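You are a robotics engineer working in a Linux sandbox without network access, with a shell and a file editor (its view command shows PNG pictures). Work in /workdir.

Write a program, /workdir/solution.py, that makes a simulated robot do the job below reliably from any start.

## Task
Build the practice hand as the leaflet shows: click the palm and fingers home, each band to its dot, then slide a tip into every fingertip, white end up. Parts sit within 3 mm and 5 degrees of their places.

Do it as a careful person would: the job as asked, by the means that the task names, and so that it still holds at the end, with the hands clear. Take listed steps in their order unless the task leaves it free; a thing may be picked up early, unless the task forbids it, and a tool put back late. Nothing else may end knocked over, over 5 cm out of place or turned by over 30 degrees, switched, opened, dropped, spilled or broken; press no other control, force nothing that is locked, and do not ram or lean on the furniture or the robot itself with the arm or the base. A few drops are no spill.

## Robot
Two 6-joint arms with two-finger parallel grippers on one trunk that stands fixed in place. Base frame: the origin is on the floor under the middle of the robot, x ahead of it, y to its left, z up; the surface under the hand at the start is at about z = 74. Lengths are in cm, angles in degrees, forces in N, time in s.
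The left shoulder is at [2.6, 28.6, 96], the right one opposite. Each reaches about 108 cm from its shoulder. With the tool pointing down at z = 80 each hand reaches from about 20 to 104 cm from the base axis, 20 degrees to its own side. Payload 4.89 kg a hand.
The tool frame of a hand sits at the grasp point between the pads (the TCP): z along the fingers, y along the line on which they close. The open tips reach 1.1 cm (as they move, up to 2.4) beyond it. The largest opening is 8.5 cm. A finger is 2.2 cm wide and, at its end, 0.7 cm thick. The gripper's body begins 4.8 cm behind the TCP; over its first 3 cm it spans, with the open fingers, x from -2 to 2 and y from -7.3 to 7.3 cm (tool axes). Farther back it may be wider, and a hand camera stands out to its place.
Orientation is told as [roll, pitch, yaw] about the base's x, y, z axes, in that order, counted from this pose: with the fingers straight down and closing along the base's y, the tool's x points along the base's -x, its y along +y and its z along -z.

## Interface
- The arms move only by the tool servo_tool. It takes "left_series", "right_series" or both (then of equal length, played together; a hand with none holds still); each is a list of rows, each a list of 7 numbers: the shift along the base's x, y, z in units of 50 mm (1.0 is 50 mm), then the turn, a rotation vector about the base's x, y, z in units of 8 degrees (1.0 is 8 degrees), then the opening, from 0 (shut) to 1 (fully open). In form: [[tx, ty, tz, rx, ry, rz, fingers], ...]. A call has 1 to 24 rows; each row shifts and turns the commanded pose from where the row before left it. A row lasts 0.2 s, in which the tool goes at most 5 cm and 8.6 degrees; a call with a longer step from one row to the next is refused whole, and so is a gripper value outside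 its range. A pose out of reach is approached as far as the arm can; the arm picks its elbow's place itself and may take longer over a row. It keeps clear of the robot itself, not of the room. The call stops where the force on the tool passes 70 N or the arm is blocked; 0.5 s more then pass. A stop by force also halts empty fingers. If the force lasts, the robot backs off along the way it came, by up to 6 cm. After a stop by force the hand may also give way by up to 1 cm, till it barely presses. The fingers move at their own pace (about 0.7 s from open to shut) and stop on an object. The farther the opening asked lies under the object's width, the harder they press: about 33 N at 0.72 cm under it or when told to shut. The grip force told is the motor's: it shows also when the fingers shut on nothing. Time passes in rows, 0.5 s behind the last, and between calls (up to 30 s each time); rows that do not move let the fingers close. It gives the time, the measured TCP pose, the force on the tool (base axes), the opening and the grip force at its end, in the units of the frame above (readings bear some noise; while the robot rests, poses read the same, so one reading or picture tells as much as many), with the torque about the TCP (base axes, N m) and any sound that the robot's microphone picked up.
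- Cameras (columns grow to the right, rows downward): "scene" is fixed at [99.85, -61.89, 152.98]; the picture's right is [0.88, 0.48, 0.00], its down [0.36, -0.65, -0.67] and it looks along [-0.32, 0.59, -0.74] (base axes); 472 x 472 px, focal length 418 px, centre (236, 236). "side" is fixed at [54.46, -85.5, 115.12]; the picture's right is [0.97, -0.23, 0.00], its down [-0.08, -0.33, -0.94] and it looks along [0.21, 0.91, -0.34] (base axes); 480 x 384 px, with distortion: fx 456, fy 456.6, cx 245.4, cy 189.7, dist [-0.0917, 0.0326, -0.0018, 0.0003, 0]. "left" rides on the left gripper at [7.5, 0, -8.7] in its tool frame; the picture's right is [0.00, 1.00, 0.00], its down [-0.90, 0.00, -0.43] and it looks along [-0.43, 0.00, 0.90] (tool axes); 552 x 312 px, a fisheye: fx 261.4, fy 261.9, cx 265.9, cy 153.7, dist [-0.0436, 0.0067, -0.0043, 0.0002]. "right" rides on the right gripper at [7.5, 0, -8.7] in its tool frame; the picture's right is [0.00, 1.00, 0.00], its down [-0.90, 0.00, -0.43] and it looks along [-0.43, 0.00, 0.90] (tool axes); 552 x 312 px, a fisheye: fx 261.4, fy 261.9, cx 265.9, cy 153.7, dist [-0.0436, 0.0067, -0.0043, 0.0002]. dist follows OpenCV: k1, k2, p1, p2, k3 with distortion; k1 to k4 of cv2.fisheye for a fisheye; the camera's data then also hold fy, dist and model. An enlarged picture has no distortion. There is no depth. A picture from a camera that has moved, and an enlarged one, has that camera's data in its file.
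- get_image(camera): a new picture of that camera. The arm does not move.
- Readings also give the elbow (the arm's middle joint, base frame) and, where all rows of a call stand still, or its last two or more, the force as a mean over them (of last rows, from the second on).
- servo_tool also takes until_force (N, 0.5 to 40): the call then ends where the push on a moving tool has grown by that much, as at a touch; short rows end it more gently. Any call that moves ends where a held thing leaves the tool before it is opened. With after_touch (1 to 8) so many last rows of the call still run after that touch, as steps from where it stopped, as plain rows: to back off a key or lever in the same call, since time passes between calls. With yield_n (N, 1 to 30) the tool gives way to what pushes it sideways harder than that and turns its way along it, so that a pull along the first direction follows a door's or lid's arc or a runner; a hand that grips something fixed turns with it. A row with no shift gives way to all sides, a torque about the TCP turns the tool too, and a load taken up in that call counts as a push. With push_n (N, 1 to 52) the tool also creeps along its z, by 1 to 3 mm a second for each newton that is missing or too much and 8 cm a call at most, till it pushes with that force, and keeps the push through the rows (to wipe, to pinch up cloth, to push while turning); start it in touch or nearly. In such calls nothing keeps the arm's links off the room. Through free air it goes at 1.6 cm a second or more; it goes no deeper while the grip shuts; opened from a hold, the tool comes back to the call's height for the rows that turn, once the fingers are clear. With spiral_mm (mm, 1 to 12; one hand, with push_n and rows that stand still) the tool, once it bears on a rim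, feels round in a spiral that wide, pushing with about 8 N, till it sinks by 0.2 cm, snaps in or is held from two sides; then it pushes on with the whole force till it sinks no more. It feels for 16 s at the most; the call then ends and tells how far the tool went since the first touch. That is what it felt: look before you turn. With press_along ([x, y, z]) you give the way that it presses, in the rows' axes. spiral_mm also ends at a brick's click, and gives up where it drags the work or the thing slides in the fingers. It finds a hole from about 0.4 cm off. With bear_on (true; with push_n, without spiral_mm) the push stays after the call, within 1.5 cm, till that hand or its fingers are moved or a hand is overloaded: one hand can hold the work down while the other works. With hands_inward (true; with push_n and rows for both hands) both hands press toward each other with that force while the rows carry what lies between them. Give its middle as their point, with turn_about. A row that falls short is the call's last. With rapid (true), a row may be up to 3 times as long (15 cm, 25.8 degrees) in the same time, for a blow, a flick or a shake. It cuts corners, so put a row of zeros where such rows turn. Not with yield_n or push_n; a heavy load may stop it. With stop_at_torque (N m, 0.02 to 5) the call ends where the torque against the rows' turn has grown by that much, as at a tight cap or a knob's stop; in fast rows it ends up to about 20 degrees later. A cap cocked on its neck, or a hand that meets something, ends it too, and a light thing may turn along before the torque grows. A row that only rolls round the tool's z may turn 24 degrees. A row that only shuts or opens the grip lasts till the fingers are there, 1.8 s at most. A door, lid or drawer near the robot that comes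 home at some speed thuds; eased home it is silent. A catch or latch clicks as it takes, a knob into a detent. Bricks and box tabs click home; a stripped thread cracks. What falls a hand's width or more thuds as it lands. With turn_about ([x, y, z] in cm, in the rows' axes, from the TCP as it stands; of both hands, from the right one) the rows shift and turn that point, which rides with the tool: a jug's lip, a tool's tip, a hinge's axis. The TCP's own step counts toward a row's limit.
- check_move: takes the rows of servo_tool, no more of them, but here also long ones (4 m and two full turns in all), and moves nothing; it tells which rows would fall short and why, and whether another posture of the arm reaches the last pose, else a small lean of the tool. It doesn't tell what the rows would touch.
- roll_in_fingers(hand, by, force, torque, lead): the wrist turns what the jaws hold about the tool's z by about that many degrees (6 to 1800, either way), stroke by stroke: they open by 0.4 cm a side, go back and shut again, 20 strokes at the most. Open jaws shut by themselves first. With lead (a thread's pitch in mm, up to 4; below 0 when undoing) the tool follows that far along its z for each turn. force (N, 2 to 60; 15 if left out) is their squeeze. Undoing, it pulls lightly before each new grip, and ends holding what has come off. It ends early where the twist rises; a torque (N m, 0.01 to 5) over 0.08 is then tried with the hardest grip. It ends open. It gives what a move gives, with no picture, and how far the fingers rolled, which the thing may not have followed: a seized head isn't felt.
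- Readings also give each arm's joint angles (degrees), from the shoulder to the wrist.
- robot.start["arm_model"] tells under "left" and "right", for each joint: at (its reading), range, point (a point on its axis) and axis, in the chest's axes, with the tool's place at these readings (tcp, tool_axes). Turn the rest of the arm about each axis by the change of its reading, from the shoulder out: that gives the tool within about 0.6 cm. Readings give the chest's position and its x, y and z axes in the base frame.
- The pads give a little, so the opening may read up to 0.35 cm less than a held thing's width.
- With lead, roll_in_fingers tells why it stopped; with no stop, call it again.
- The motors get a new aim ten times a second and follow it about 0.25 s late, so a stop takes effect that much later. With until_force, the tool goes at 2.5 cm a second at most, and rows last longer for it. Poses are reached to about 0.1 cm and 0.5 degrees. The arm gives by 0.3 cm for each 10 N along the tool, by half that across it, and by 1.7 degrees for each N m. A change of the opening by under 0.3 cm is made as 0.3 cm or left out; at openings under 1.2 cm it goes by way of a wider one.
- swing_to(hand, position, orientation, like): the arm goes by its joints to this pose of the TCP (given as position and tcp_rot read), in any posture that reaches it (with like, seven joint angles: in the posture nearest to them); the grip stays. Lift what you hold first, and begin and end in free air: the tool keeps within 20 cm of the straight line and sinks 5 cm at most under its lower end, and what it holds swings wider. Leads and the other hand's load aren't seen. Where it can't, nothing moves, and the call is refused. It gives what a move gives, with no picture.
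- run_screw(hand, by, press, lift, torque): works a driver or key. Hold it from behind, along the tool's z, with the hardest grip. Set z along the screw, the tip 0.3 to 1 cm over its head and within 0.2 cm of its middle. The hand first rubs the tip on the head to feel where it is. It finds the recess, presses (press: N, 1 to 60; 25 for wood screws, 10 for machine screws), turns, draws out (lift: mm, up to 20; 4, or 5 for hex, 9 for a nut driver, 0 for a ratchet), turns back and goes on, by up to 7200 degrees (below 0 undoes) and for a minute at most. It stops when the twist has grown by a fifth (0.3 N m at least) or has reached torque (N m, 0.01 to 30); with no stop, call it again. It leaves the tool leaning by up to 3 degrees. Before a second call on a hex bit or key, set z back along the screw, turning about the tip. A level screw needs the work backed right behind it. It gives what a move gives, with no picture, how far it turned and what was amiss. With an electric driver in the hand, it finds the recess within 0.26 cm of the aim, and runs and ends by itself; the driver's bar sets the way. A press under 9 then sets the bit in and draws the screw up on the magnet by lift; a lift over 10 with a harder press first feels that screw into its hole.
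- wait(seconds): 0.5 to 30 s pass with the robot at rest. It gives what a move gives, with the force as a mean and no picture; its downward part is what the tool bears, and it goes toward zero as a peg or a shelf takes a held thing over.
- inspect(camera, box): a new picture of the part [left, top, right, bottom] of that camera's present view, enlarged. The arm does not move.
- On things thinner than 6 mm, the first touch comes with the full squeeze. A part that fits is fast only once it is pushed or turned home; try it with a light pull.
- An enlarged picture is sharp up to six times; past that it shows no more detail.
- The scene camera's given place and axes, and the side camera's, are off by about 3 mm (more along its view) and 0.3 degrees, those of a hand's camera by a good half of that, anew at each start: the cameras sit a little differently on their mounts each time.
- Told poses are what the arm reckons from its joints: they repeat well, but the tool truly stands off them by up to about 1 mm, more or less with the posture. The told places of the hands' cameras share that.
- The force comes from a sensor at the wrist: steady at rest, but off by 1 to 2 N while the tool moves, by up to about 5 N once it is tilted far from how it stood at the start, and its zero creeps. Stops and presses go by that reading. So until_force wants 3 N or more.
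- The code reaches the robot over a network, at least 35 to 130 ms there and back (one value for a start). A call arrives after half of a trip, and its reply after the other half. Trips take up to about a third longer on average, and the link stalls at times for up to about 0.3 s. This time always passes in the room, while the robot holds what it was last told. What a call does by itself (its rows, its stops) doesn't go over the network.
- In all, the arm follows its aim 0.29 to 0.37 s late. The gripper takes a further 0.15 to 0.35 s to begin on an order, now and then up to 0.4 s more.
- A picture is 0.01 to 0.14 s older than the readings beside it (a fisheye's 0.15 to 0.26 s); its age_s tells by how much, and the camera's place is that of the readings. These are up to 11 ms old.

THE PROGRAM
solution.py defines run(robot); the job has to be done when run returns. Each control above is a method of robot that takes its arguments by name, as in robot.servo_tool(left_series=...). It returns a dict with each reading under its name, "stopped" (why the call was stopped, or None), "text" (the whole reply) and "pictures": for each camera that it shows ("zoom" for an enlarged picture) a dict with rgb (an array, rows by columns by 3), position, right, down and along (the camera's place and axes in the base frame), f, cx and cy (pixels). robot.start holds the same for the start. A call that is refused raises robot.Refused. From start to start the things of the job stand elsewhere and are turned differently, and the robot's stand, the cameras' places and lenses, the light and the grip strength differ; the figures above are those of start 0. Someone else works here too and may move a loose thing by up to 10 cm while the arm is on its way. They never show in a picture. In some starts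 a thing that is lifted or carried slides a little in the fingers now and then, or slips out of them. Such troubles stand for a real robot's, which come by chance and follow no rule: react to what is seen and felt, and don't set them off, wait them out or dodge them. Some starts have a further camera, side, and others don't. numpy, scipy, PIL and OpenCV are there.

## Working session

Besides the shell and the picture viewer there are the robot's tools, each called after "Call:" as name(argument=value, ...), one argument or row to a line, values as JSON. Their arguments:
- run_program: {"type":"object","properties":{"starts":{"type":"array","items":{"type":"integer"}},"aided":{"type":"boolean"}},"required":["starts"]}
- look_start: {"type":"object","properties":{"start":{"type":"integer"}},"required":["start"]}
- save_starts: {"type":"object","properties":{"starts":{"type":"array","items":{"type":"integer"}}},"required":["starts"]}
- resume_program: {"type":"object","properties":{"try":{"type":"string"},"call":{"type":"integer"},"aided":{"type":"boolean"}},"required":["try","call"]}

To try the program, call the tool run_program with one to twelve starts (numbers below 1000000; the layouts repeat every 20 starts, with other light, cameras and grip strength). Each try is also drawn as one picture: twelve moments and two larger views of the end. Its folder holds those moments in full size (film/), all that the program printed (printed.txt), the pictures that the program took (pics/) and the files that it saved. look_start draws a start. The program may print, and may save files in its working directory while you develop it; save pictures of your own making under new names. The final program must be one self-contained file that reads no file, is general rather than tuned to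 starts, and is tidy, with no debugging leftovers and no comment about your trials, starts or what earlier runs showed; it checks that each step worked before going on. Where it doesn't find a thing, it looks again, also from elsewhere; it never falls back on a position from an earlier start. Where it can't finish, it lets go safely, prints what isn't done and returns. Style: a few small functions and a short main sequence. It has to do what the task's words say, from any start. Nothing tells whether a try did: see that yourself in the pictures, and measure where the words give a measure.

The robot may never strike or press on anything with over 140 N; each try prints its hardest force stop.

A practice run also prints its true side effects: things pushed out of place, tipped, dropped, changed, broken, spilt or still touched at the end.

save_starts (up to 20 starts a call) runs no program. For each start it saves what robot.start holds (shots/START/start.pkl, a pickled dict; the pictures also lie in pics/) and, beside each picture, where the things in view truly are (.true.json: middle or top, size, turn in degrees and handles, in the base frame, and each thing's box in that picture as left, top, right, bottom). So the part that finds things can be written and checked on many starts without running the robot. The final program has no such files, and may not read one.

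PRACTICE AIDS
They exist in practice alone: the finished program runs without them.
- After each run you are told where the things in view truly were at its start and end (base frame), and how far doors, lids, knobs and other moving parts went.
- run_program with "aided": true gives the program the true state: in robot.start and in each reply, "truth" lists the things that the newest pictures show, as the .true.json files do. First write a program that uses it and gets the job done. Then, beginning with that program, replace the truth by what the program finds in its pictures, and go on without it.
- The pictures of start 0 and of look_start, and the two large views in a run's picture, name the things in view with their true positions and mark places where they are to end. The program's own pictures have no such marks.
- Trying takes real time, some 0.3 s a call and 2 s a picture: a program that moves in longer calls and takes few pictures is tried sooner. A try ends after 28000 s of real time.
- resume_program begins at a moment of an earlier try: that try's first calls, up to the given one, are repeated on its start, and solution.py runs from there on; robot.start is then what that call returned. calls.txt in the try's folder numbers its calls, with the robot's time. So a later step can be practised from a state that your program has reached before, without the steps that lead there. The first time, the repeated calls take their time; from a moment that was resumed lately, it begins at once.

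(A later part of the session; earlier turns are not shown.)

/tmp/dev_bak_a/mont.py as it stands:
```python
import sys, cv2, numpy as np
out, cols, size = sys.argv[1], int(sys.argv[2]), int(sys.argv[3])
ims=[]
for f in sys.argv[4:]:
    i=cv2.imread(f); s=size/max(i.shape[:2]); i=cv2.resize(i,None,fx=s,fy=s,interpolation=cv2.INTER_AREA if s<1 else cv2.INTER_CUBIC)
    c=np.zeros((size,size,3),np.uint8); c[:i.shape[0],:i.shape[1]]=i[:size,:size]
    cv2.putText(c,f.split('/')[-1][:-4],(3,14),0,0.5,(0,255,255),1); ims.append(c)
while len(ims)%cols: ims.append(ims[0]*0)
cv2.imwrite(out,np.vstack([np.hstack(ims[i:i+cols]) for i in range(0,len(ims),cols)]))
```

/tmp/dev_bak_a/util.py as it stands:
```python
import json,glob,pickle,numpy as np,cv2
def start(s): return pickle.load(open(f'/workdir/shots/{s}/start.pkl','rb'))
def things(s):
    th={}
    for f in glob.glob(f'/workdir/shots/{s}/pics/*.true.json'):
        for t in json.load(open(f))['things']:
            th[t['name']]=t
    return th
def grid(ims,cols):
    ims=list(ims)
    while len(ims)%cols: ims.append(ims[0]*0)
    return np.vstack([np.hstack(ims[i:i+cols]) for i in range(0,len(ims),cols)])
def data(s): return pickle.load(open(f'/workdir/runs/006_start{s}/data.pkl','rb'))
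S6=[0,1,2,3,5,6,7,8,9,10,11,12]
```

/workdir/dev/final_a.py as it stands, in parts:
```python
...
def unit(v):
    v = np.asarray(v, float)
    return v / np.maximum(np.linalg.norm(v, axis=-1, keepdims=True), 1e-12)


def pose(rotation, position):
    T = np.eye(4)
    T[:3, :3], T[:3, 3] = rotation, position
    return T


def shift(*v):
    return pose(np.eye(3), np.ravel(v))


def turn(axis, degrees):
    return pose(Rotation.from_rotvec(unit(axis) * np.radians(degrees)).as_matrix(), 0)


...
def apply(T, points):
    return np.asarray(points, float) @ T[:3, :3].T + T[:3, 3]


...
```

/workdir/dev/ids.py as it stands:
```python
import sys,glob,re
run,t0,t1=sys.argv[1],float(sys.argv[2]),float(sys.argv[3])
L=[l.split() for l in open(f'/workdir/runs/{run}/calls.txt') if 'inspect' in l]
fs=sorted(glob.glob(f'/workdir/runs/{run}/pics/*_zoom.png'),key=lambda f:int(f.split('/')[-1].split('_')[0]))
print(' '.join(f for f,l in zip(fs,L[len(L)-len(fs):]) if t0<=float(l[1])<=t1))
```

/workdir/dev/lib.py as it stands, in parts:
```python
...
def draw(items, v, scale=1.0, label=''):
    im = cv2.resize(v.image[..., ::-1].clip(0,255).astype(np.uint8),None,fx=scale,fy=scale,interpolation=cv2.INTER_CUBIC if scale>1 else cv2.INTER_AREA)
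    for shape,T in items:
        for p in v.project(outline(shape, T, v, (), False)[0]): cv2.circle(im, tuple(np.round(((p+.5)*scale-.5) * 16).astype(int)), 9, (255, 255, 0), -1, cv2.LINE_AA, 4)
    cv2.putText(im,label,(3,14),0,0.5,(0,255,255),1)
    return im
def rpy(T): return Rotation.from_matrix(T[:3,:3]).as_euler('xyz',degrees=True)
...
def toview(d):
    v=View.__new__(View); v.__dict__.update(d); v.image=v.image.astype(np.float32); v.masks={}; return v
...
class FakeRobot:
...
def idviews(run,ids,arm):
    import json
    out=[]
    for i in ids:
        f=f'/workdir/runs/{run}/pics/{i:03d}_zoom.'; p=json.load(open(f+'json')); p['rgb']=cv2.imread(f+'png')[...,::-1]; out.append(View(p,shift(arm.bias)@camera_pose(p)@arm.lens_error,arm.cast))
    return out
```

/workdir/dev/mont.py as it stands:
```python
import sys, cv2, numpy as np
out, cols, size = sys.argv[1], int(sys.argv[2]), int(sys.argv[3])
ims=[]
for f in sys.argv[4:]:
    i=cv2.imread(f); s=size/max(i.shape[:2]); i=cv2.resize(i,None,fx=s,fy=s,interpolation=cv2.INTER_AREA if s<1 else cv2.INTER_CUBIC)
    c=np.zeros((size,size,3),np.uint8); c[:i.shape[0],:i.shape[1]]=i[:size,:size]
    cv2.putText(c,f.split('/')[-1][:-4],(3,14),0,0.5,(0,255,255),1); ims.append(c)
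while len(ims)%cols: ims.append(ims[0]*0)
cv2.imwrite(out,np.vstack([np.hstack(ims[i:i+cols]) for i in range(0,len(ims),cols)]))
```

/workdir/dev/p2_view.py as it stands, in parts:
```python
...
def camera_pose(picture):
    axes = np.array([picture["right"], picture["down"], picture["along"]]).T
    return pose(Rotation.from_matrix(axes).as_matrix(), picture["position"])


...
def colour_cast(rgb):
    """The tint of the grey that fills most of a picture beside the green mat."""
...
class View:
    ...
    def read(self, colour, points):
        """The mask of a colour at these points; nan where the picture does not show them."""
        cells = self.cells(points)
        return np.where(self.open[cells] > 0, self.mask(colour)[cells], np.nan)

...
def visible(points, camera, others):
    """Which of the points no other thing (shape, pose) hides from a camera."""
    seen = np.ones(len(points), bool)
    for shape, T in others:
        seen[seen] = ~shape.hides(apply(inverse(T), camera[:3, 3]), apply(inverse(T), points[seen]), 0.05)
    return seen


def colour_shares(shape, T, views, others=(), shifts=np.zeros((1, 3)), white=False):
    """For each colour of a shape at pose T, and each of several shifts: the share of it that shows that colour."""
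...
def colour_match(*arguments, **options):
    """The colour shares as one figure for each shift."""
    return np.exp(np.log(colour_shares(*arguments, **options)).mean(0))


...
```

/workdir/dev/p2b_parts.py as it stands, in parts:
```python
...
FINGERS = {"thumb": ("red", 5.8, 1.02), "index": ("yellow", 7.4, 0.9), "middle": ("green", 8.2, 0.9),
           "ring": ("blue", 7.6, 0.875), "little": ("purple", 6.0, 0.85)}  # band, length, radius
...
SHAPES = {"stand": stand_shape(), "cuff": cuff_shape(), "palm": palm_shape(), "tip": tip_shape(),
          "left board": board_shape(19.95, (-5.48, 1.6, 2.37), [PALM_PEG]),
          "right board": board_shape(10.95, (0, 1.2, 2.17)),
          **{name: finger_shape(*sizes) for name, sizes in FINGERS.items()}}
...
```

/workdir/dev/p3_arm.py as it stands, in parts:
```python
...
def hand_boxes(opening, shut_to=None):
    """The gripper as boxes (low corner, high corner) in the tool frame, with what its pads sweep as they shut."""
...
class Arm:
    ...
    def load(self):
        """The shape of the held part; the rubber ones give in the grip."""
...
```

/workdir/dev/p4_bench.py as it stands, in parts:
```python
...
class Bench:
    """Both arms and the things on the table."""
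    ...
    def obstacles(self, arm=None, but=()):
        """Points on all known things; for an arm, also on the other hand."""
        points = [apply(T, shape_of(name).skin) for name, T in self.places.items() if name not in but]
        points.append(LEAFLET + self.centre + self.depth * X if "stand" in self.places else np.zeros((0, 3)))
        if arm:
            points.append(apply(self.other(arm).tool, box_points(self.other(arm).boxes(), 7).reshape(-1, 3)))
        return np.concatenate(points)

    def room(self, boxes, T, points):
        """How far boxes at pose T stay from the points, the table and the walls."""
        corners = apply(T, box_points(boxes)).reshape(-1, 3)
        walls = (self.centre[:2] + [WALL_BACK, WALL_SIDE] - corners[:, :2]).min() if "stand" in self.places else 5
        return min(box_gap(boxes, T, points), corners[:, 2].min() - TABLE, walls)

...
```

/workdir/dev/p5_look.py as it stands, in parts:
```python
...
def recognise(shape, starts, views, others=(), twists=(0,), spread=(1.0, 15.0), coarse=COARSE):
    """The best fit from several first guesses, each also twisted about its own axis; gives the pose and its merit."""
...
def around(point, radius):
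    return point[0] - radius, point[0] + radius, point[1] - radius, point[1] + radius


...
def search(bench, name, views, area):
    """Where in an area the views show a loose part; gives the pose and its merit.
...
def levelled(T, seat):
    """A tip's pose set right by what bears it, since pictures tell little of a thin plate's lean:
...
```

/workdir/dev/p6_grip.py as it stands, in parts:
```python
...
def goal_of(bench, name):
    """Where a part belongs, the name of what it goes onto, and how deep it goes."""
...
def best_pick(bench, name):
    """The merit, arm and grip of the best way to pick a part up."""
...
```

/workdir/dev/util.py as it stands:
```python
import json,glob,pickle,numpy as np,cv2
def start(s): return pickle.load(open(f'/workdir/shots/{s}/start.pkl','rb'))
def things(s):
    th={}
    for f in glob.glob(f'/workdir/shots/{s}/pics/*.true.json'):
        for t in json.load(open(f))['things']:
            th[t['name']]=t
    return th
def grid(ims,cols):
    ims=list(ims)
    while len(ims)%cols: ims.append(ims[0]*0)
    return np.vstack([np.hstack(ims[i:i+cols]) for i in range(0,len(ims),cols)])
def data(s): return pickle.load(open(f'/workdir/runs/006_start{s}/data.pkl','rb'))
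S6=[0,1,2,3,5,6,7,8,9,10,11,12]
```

View /workdir/v/a.png

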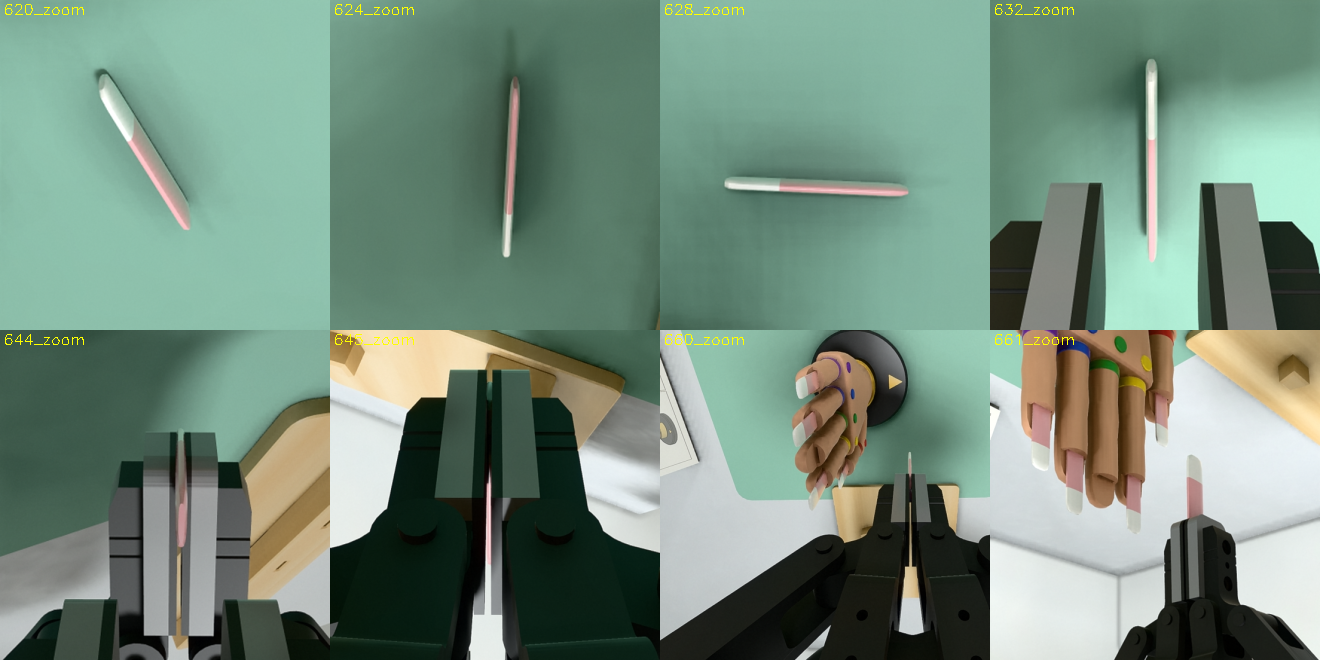

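```bash
cd /workdir/dev; awk '$2>690 && $2<805' ../runs/060_start288/calls.txt | awk '{printf "%s:%s:%s ",$1,$2,substr($4,1,4)}'; echo; python ids.py 060_start288 730 815;  python mont.py ../v/a.png 4 330 $(python ids.py 060_start288 730 815)
```

```text
354:691.1:wait 355:691.2:insp 356:696.9:serv 357:700.0:serv 358:701.2:wait 359:702.3:wait 360:702.4:insp 361:702.5:insp 362:704.5:serv 363:709.4:serv 364:710.5:wait 365:710.6:insp 366:710.8:insp 367:716.4:serv 368:718.7:serv 369:721.0:serv 370:723.0:serv 371:725.1:serv 372:726.2:wait 373:726.3:insp 374:726.5:insp 375:734.9:serv 376:736.3:serv 377:739.5:serv 378:740.6:wait 379:740.7:insp 380:744.5:serv 381:745.8:wait 382:745.9:insp 383:750.0:serv 384:751.5:serv 385:752.6:wait 386:752.8:insp 387:754.1:serv 388:757.2:serv 389:758.8:serv 390:760.9:serv 391:762.0:wait 392:762.1:insp 393:763.4:wait 394:768.3:serv 395:769.4:wait 396:775.0:serv 397:778.2:serv 398:779.3:wait 399:779.4:insp 400:782.8:serv 401:783.9:wait 402:784.1:insp 403:788.1:serv 404:790.8:serv 405:791.9:wait 406:792.1:insp 407:796.5:serv 408:797.6:wait 409:797.8:insp 410:801.1:serv 411:802.2:wait 412:802.4:insp 413:803.0:insp 414:803.1:insp 
/workdir/runs/060_start288/pics/426_zoom.png /workdir/runs/060_start288/pics/429_zoom.png /workdir/runs/060_start288/pics/433_zoom.png /workdir/runs/060_start288/pics/440_zoom.png /workdir/runs/060_start288/pics/447_zoom.png /workdir/runs/060_start288/pics/450_zoom.png /workdir/runs/060_start288/pics/454_zoom.png /workdir/runs/060_start288/pics/458_zoom.png /workdir/runs/060_start288/pics/461_zoom.png /workdir/runs/060_start288/pics/462_zoom.png /workdir/runs/060_start288/pics/463_zoom.png /workdir/runs/060_start288/pics/466_zoom.png /workdir/runs/060_start288/pics/469_zoom.png
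```

View /workdir/v/a.png

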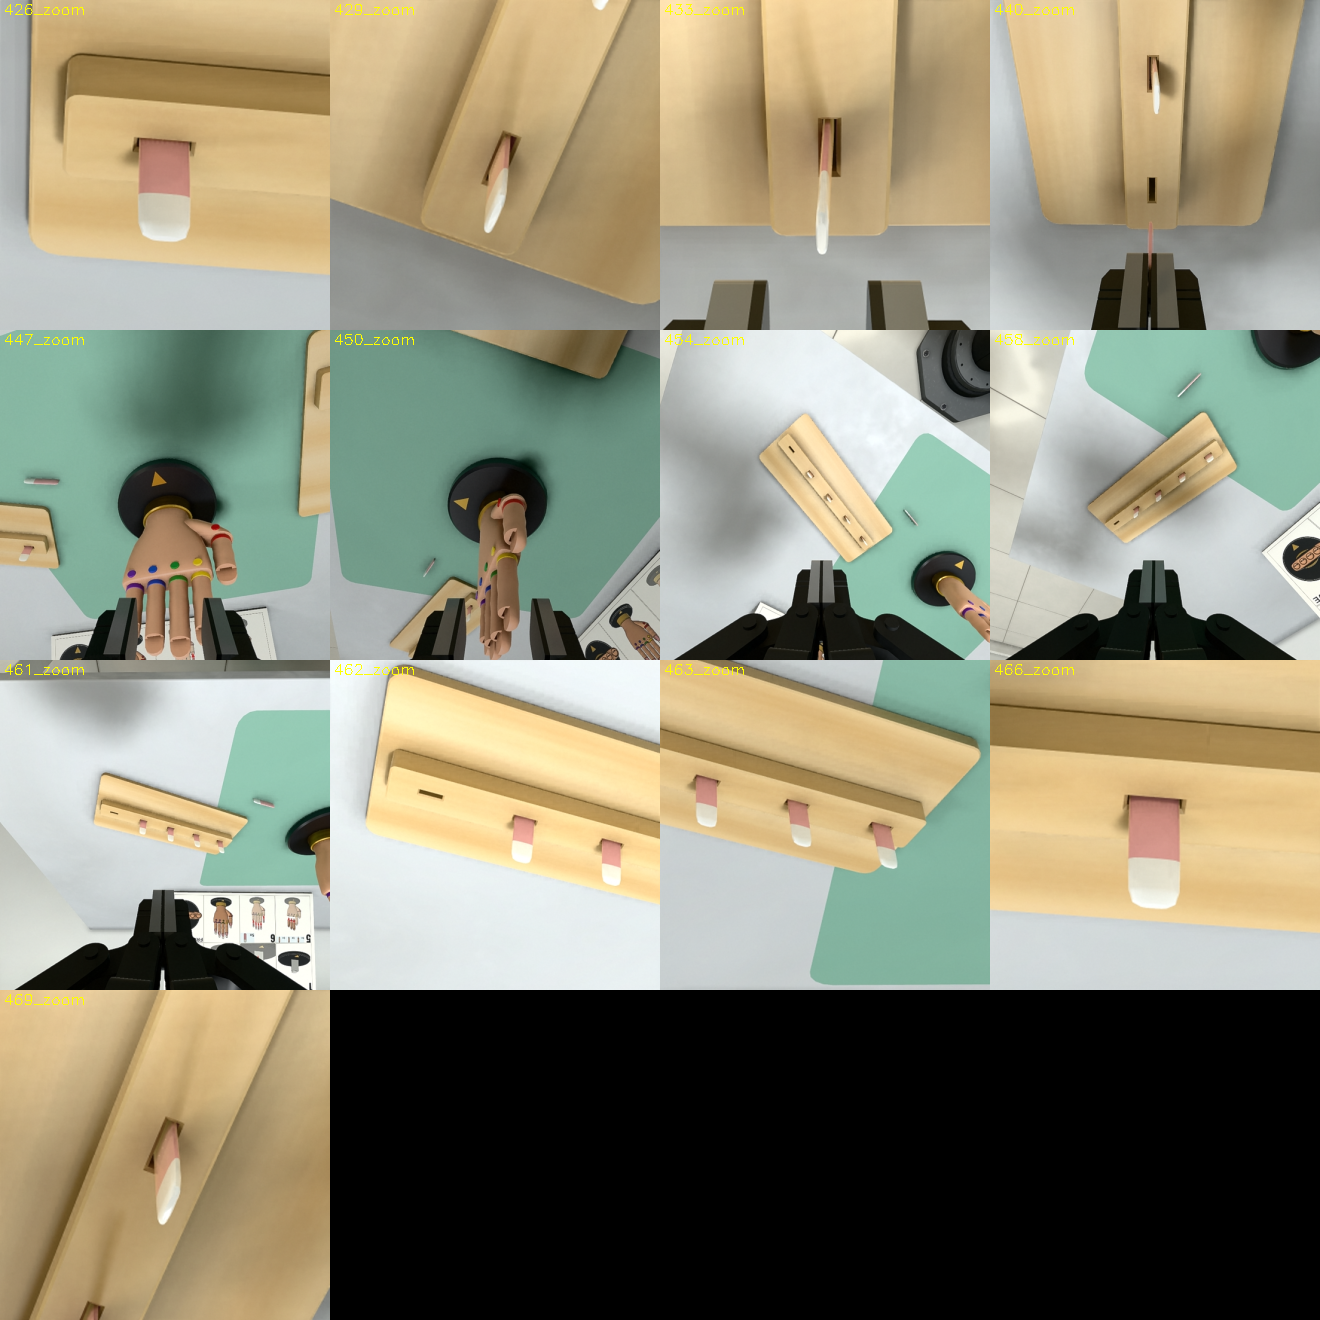

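```bash
cd /workdir/dev; cat > t_ac.py <<'E'
from lib import *
def bench288():
    b=Bench(FakeRobot(8))
    b.places['stand']=shift(73.3,-1,73.95); b.places['left board']=shift(69.3,28.2,73.95); b.places['right board']=shift(70.3,-30,73.95)@turn(Z,-21)
    for n in ['cuff','palm',*FINGERS]: g=goal_of(b,n); b.places[n]=g[0]; b.built[n]=g[1]
    return b
FLIP=shift(0,0,4)@turn(X,180)
if __name__=='__main__':
    b=bench288(); R='060_start288'; sh=SHAPES['tip']
    vs=idviews(R,(454,458,461),b.right); b.right.cast=np.median([colour_cast(v.image) for v in vs],0); print(b.right.cast)
    vs=idviews(R,(454,458,461,462,463),b.right)
    for i,y in enumerate((-5,0,5,10)): b.places[f'tip {i+1}']=b.places['right board']@shift(0.05,y,1.0)
    T,m=search(b,'tip 5',vs,around(np.array([70,-25]),24)); print(m,apply(T,[[0,0,0],[0,0,4]]),T[2])
    for ids in ((620,624,628),):
        cv=idviews(R,ids,b.right)
        for S in (T,T@FLIP):
            for kw in (dict(spread=(0.3,4.0),coarse=()),dict(spread=(1.0,4.0))):
                U,m=recognise(sh,[S],cv,(),**kw); print(round(m,2),apply(U,[[0,0,0],[0,0,4]]).ravel(),U[2,:3],colour_shares(sh,U,cv,white=True).ravel())
        U,m=search(b,'tip 5',cv,around(apply(T,sh.middle),5)); print('search',round(m,2),apply(U,[[0,0,0],[0,0,4]]).ravel(),U[2,:3],colour_shares(sh,U,cv,white=True).ravel())
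    cv2.imwrite('../v/a.png',np.hstack([draw([(sh,U)],v,400/v.image.shape[0]) for v in cv]))
E
python t_ac.py
```

```text
[0.981 1.01  1.01 ]
0.5645972789093896 [[ 67.018 -12.706  74.13 ]
 [ 65.824 -16.523  74.083]] [ 0.174  0.985 -0.012 74.13 ]
0.57 [ 66.797 -12.779  74.528  65.602 -16.597  74.498] [ 0.092  0.996 -0.008] [0.637 0.742]
0.64 [ 66.626 -12.933  74.928  65.395 -16.736  75.072] [-0.015  0.999  0.036] [0.789 0.855]
0.55 [ 65.618 -16.581  74.433  66.806 -12.762  74.497] [ 0.092 -0.996  0.016] [0.291 0.249]
0.59 [ 65.361 -16.658  75.414  66.556 -12.84   75.427] [ 0.105 -0.994  0.003] [0.332 0.267]
search 0.56 [ 66.861 -12.807  74.663  65.654 -16.621  74.703] [-0.204 -0.979  0.01 ] [0.419 0.664]
```

```bash
cd /workdir/dev; cat > t_ad.py <<'E'
from t_ac import *
b=bench288(); R='060_start288'; import json
for i,arm in ((632,b.right),):
    p=json.load(open(f'/workdir/runs/{R}/pics/{i}_zoom.json')); print({k:p[k] for k in p if k!='text'})
    C=camera_pose(p); print(C)
import glob
for f in sorted(glob.glob(f'/workdir/runs/{R}/pics/63[0-9]_*.json'))+sorted(glob.glob(f'/workdir/runs/{R}/pics/64[0-9]_*.json')): print(f)
for i in (632,644,645):
  p=json.load(open(f'/workdir/runs/{R}/pics/{i}_zoom.json')); C=camera_pose(p)
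  for arm in (b.right,):
    M=arm.mount; 
    # camera place only: the tool's z is within the mount's pitch of the camera's axis
    print(i,C[:3,3],C[:3,2])
E
python t_ad.py; ls ../runs/060_start288/pics | sed -n 1,5p
```

```text
{'position': [63.48, -23.32, 90.28], 'right': [-0.9543, 0.2987, 0.0049], 'down': [0.2696, 0.8541, 0.4448], 'along': [0.1287, 0.4258, -0.8956], 'f': 1608.2, 'cx': 284.7, 'cy': 165.1, 'age_s': 0.186}
[[ -0.954   0.27    0.129  63.48 ]
 [  0.299   0.854   0.426 -23.32 ]
 [  0.005   0.445  -0.896  90.28 ]
 [  0.      0.      0.      1.   ]]
/workdir/runs/060_start288/pics/632_zoom.json
/workdir/runs/060_start288/pics/644_zoom.json
/workdir/runs/060_start288/pics/645_zoom.json
632 [ 63.48 -23.32  90.28] [ 0.129  0.426 -0.896]
644 [60.33 16.92 88.05] [ 0.107 -0.94  -0.324]
645 [ 62.35 -14.33  83.01] [ 0.116  0.942 -0.316]
000_left.json
000_left.png
000_right.json
000_right.png
000_scene.json
```

```bash
cd /workdir/dev; F=""; for r in 052_start238 052_start239 052_start243 055_start260 060_start280 060_start283 060_start286; do f=$(ls ../runs/$r/pics/*_zoom.png | sort -t/ -k5 -n | tail -1); cp $f /tmp/${r}_a.png; f=$(ls ../runs/$r/pics/*_zoom.png | sort -t/ -k5 -n | tail -5 | head -1); cp $f /tmp/${r}_b.png; F="$F /tmp/${r}_a.png /tmp/${r}_b.png"; done; python mont.py ../v/a.png 4 330 $F; grep -l "tip" ../runs/05[25]_start*/printed.txt ../runs/060_start*/printed.txt
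```

```text
../runs/052_start238/printed.txt
../runs/052_start239/printed.txt
../runs/052_start243/printed.txt
../runs/055_start260/printed.txt
../runs/055_start261/printed.txt
../runs/060_start280/printed.txt
../runs/060_start283/printed.txt
../runs/060_start286/printed.txt
../runs/060_start288/printed.txt
```

View /workdir/v/a.png

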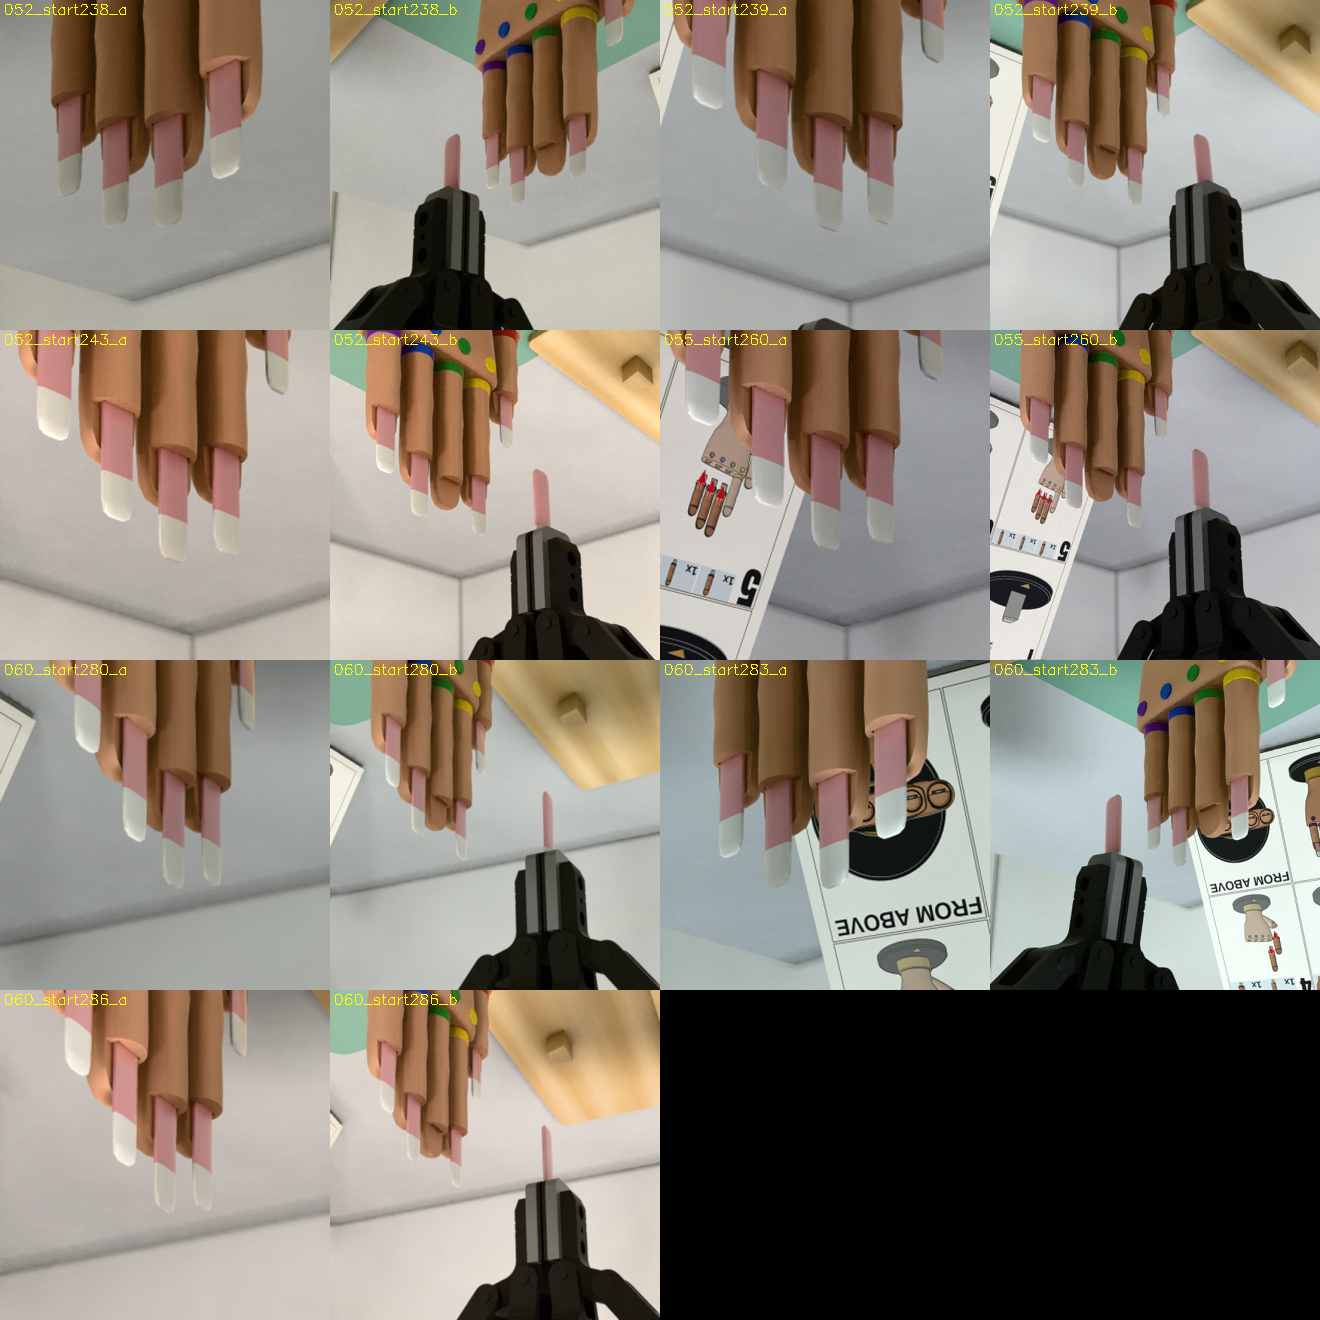

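```bash
cd /workdir/dev
awk '$2>1030 && $2<1560' ../runs/060_start280/calls.txt | awk '{printf "%s:%d:%s ",$1,$2,substr($4,1,1)}'; echo;  python mont.py ../v/a.png 5 264 $(python ids.py 060_start280 1060 1240 | cut -d' ' -f1-20)
```

```text
528:1030:s 529:1031:w 530:1031:i 531:1035:s 532:1036:w 533:1036:i 534:1041:s 535:1046:s 536:1048:s 537:1049:w 538:1049:i 539:1051:s 540:1054:s 541:1056:s 542:1058:s 543:1059:w 544:1059:i 545:1060:w 546:1064:s 547:1067:s 548:1068:w 549:1069:w 550:1069:i 551:1069:i 552:1071:s 553:1076:s 554:1077:w 555:1077:i 556:1077:i 557:1081:s 558:1083:s 559:1085:s 560:1087:s 561:1088:w 562:1088:i 563:1088:i 564:1099:s 565:1102:s 566:1103:w 567:1103:i 568:1109:s 569:1111:s 570:1112:w 571:1112:i 572:1117:s 573:1118:w 574:1118:i 575:1123:s 576:1125:s 577:1126:w 578:1126:i 579:1128:s 580:1130:s 581:1131:s 582:1133:s 583:1136:s 584:1139:s 585:1141:w 586:1141:i 587:1144:s 588:1145:w 589:1145:i 590:1152:s 591:1155:s 592:1156:w 593:1156:i 594:1162:s 595:1164:s 596:1165:w 597:1165:i 598:1169:s 599:1170:w 600:1170:i 601:1175:s 602:1176:s 603:1177:w 604:1178:i 605:1179:s 606:1181:s 607:1183:s 608:1184:s 609:1188:s 610:1191:s 611:1192:w 612:1192:i 613:1196:s 614:1197:w 615:1197:i 616:1204:s 617:1207:s 618:1208:w 619:1208:i 620:1214:s 621:1216:s 622:1217:w 623:1217:i 624:1221:s 625:1222:w 626:1222:i 627:1227:s 628:1229:s 629:1230:w 630:1230:i 631:1231:s 632:1234:s 633:1235:s 634:1237:s 635:1240:s 636:1243:s 637:1244:w 638:1244:i 639:1248:s 640:1249:w 641:1249:i 642:1256:s 643:1259:s 644:1260:w 645:1260:i 646:1266:s 647:1268:s 648:1269:w 649:1269:i 650:1273:s 651:1274:w 652:1274:i 653:1279:s 654:1280:s 655:1282:w 656:1282:i 657:1283:s 658:1285:s 659:1287:s 660:1288:s 661:1292:s 662:1295:s 663:1296:w 664:1296:i 665:1300:s 666:1301:w 667:1301:i 668:1308:s 669:1311:s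 670:1312:w 671:1312:i 672:1318:s 673:1319:s 674:1320:w 675:1320:i 676:1325:s 677:1326:w 678:1326:i 679:1330:s 680:1332:s 681:1333:w 682:1333:i 683:1335:s 684:1337:s 685:1338:s 686:1340:s 687:1343:s 688:1347:s 689:1348:w 690:1348:i 691:1351:s 692:1352:w 693:1352:i 694:1359:s 695:1362:s 696:1363:w 697:1364:i 698:1369:s 699:1371:s 700:1372:w 701:1372:i 702:1377:s 703:1378:w 704:1378:i 705:1382:s 706:1384:s 707:1385:w 708:1385:i 709:1387:s 710:1389:s 711:1390:s 712:1392:s 713:1395:s 714:1399:s 715:1400:w 716:1400:i 717:1403:s 718:1404:w 719:1404:i 720:1412:s 721:1415:s 722:1416:w 723:1416:i 724:1422:s 725:1423:s 726:1424:w 727:1425:i 728:1429:s 729:1430:w 730:1430:i 731:1435:s 732:1437:s 733:1438:w 734:1438:i 735:1439:s 736:1442:s 737:1443:s 738:1445:s 739:1448:s 740:1451:s 741:1452:w 742:1452:i 743:1456:s 744:1457:w 745:1457:i 746:1465:s 747:1468:s 748:1469:w 749:1469:i 750:1474:s 751:1476:s 752:1477:w 753:1477:i 754:1482:s 755:1483:w 756:1483:i 757:1488:s 758:1489:s 759:1490:w 760:1491:i 761:1492:s 762:1494:s 763:1496:s 764:1497:s 765:1500:s 766:1504:s 767:1505:w 768:1505:i 769:1508:s 770:1510:w 771:1510:i 772:1517:s 773:1520:s 774:1521:w 775:1521:i 776:1527:s 777:1529:s 778:1530:w 779:1530:i 780:1534:s 781:1535:w 782:1535:i 783:1540:s 784:1542:s 785:1543:w 786:1543:i 787:1544:s 788:1547:s 789:1549:s 790:1551:s 791:1552:w 792:1553:w 793:1553:i 
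```

View /workdir/v/a.png

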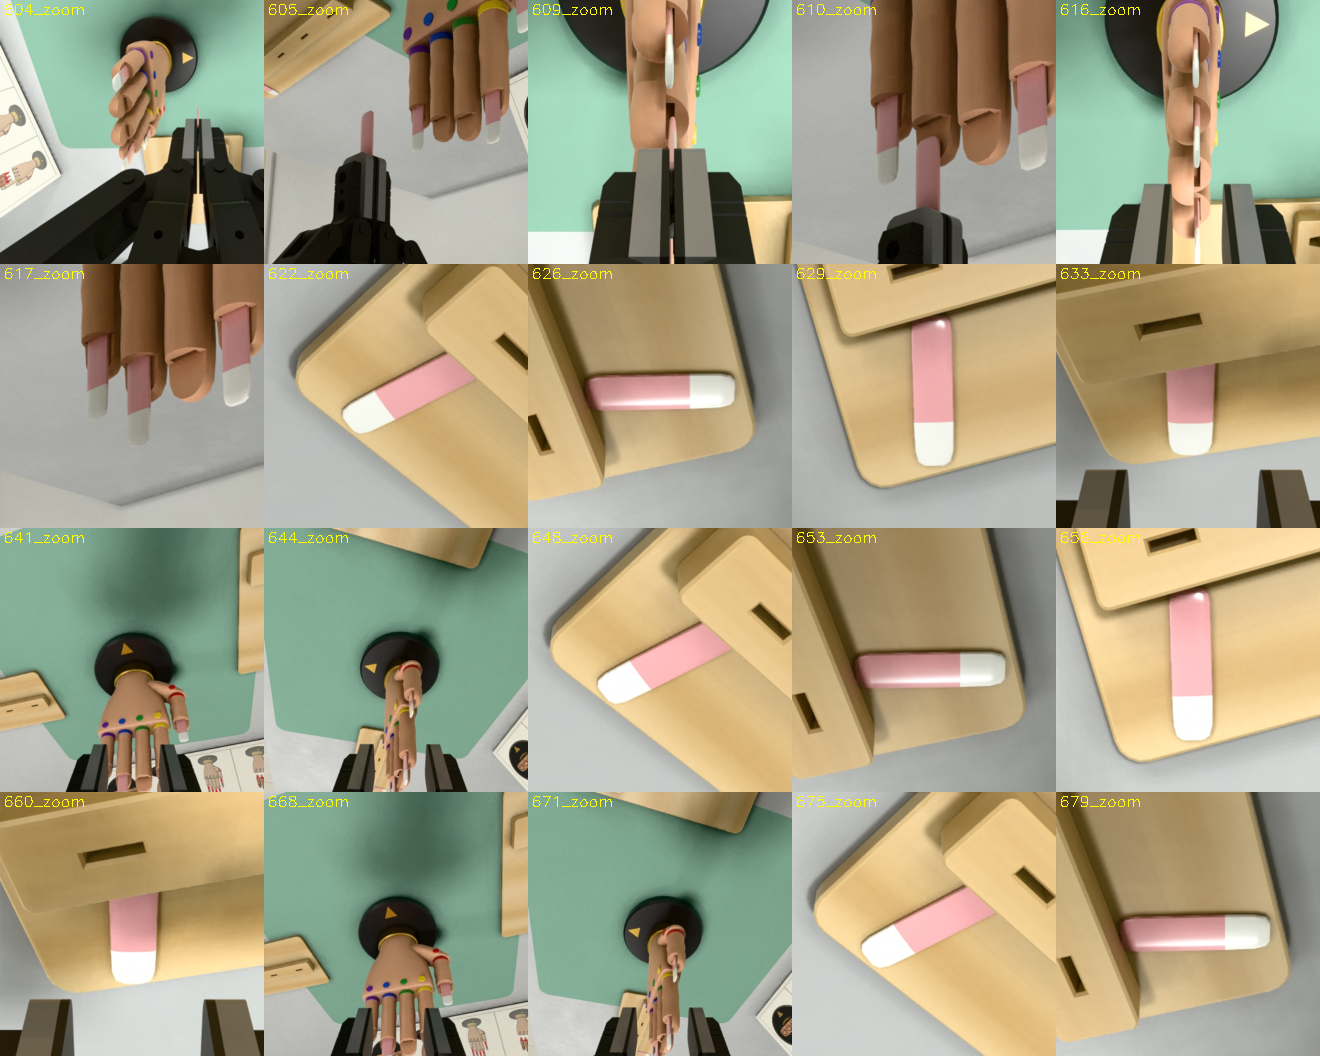

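```bash
cd /workdir/dev; cat > t_ae.py <<'E'
from lib import *
import json
R='060_start280'; sh=SHAPES['tip']; b=Bench(FakeRobot(0))
b.places['stand']=shift(78.3,-1,73.95); b.places['right board']=shift(79.6,-29.1,73.95)
for n in ['cuff','palm',*FINGERS]: g=goal_of(b,n); b.places[n]=g[0]; b.built[n]=g[1]
vs=idviews(R,(622,626,629),b.right)
B=b.places['right board']
res=[recognise(SHAPES['right board'],[B@shift(x,y,0)],vs,spread=(1,1,.05,.1,.1,3),coarse=()) for x in (-.6,0,.6) for y in (-.6,0,.6)]
B,m=max(res,key=lambda r:r[1]); print('board',m,B[:3,3],rpy(B)); b.places['right board']=B
T,m=search(b,'tip 5',vs,around(np.array([83,-40]),8)); T=levelled(T,None); print(m,apply(T,[[0,0,0],[0,0,4]]),T[2])
for i in (633,660):
    p=json.load(open(f'/workdir/runs/{R}/pics/{i}_zoom.json')); C=camera_pose(p)
    # tool from the enlarged camera: keep the position only
    print(C[:3,3],C[:3,0])
b.places['tip 5']=T
for name,P in (('true',B),('start',shift(79.6,-29.1,73.95))):
    b.places['right board']=P
    m,arm,g=best_pick(b,'tip 5'); H=T@g.tool; print(name,m,arm.side,H[:3,3],H[:3,2],'cam',(H@shift(0,0,-5)@arm.mount)[:3,3],g.opening,b.room(hand_boxes(g.opening,g.width),shift(0,0,.5)@H,b.obstacles(but=['tip 5'])),b.room(hand_boxes(g.opening,g.width),H,b.obstacles(but=['tip 5'])))
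cv2.imwrite('../v/a.png',np.hstack([draw([(sh,T),(SHAPES['right board'],B)],v,400/v.image.shape[0])[:400,:400] for v in vs]))
E
python t_ae.py; ls ../runs/060_start280/pics | tail -5; cat ../runs/060_start280/pics/633_zoom.json
```

```text
board 0.7093465761955918 [ 80.017 -29.05   73.914] [0.026 0.07  0.066]
0.777034421181655 [[ 81.317 -38.927  74.8  ]
 [ 85.204 -39.873  74.806]] [-1.     0.     0.002 74.8  ]
[ 70.8  -36.45  87.51] [0.235 0.972 0.002]
[ 70.88 -36.48  87.55] [0.23  0.973 0.003]
true -0.09593577735305243 right [ 82.811 -39.29   77.084] [ 0.334 -0.081 -0.939] cam [ 71.292 -36.524  87.35 ] 2.2 0.24731428281218726 -0.12476625828724153
start 0.6302840710127786 right [ 82.228 -39.148  77.083] [ 0.334 -0.081 -0.939] cam [ 70.709 -36.382  87.349] 2.2 0.23356088347178527 -0.16274553440449901
886_zoom.png
892_zoom.json
892_zoom.png
893_zoom.json
893_zoom.png
{"position": [70.8, -36.45, 87.51], "right": [0.2349, 0.972, 0.0019], "down": [0.6778, -0.1652, 0.7165], "along": [0.6968, -0.167, -0.6975], "f": 1603.4, "cx": 281.3, "cy": 286.8, "age_s": 0.194}
```

```bash
cd /workdir/dev
cat > t_af.py <<'E'
from lib import *
import glob,collections
from multiprocessing import Pool
FLIP=shift(0,0,4)@turn(X,180); sh=SHAPES['tip']
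def job(f):
    try: d=pickle.load(open(f,'rb'))
    except Exception: return None
    if d['name']!='tip' or d['merit']<0.4: return None
    vs=[toview(v) for v in d['views']]; o=[(SHAPES[a],b) for a,b in d['others']]
    k,t=(colour_match(sh,P,vs,o,white=True)[0] for P in (d['T'],d['T']@FLIP))
    return d['tag'],t/k,f
fs=sorted(glob.glob('../runs/051_*/v*.pkl')+glob.glob('../runs/05[79]_*/v*.pkl')+glob.glob('../runs/04[7-9]_*/v*.pkl')+glob.glob('../runs/03[4-5]_*/v*.pkl')); print(len(fs))
G=collections.defaultdict(list)
with Pool(2) as p:
    for r in p.imap(job,fs,20):
        if r: G[r[0]].append(r[1:])
for k,v in G.items():
    v.sort(); a=np.array([x[0] for x in v]); print(k,len(a),np.percentile(a,[0,50,90,99,100]).round(2),[x[1][8:] for x in v[-2:]])
E
time OMP_NUM_THREADS=1 timeout 550 python t_af.py
```

```text
5602
pick/take/sideways 187 [0.13 0.58 1.07 1.49 1.57] ['057_start261/v006.pkl', '035_start154/v150.pkl']
insert/measure/settle 614 [0.19 0.63 1.24 1.72 1.97] ['034_start130/v246.pkl', '034_start130/v241.pkl']
check_built 151 [0.18 0.2  0.21 0.22 0.24] ['051_start205/v165.pkl', '034_start130/v322.pkl']
pick/check_hold/sideways 19 [0.13 0.19 0.27 0.55 0.61] ['034_start130/v303.pkl', '034_start128/v200.pkl']
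hand_over/check_hold/sideways 24 [0.14 0.18 0.26 0.4  0.4 ] ['034_start128/v201.pkl', '034_start126/v238.pkl']
hand_over/take/settle 52 [0.11 0.2  0.5  0.82 0.84] ['034_start130/v335.pkl', '034_start128/v220.pkl']
hand_over/take/sideways 26 [0.13 0.67 0.85 1.56 1.75] ['034_start123/v193.pkl', '034_start123/v175.pkl']
pick/lift/check_hold/sideways 5 [0.14 0.16 0.4  0.54 0.55] ['057_start261/v058.pkl', '059_start261/v016.pkl']
real	0m36.251s
user	0m27.923s
sys	0m13.296s
```

```bash
cd /workdir/dev; cat > t_af.py <<'E'
from lib import *
import glob,collections
from multiprocessing import Pool
FLIP=shift(0,0,4)@turn(X,180); sh=SHAPES['tip']
def votes(T,views,others):
    total=0.0
    for view in views:
        zones=(apply(T,np.mgrid[0:1,-0.3:0.31:0.3,z:z+0.61:0.3].reshape(3,-1).T) for z in (0.3,1.7,3.1))
        foot,middle,top=(view.read('pink',p[visible(p+0.3*unit(view.pose[:3,3]-p),view.pose,others)]) for p in zones)
        half=np.nansum(middle)/18
        total+=np.nansum(foot-half)-np.nansum(top-half)
    return total
def job(f):
    try: d=pickle.load(open(f,'rb'))
    except Exception: return None
    if d['name']!='tip' or d['merit']<0.4: return None
    vs=[toview(v) for v in d['views']]; o=[(SHAPES[a],b) for a,b in d['others']]
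    return d['tag'],votes(d['T'],vs,o),f
if __name__=='__main__':
  fs=sorted(glob.glob('../runs/051_*/v*.pkl')+glob.glob('../runs/05[79]_*/v*.pkl')+glob.glob('../runs/04[7-9]_*/v*.pkl')+glob.glob('../runs/03[4-5]_*/v*.pkl')); print(len(fs))
  G=collections.defaultdict(list)
  with Pool(2) as p:
    for r in p.imap(job,fs,20):
        if r: G[r[0]].append(r[1:])
  for k,v in G.items():
    v.sort(); a=np.array([x[0] for x in v]); print(k,len(a),np.percentile(a,[0,1,10,50,100]).round(2),[x[1][8:] for x in v[:3]])
E
time OMP_NUM_THREADS=1 timeout 550 python t_af.py
```

```text
5602
pick/take/sideways 187 [0.  0.  0.  1.2 9. ] ['034_start125/v166.pkl', '034_start125/v182.pkl', '034_start126/v226.pkl']
insert/measure/settle 614 [3.03 4.49 4.5  4.5  8.  ] ['051_start204/v123.pkl', '034_start130/v242.pkl', '034_start130/v241.pkl']
check_built 151 [ 5.6   6.    7.24 10.95 12.68] ['034_start125/v251.pkl', '035_start145/v155.pkl', '035_start145/v183.pkl']
pick/check_hold/sideways 19 [0.   0.   0.06 5.72 8.87] ['034_start126/v294.pkl', '034_start123/v207.pkl', '034_start126/v285.pkl']
hand_over/check_hold/sideways 24 [0.   0.11 5.22 7.72 9.  ] ['059_start261/v017.pkl', '059_start261/v021.pkl', '034_start130/v294.pkl']
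hand_over/take/settle 52 [ 0.    0.    0.52 10.02 16.36] ['034_start125/v238.pkl', '034_start125/v239.pkl', '034_start130/v335.pkl']
hand_over/take/sideways 26 [-0.16 -0.15  0.    2.62  9.  ] ['034_start126/v241.pkl', '034_start125/v216.pkl', '034_start123/v219.pkl']
pick/lift/check_hold/sideways 5 [0.98 1.15 2.74 5.96 7.  ] ['057_start261/v072.pkl', '059_start261/v016.pkl', '057_start261/v067.pkl']
real	0m17.680s
user	0m16.615s
sys	0m8.515s
```

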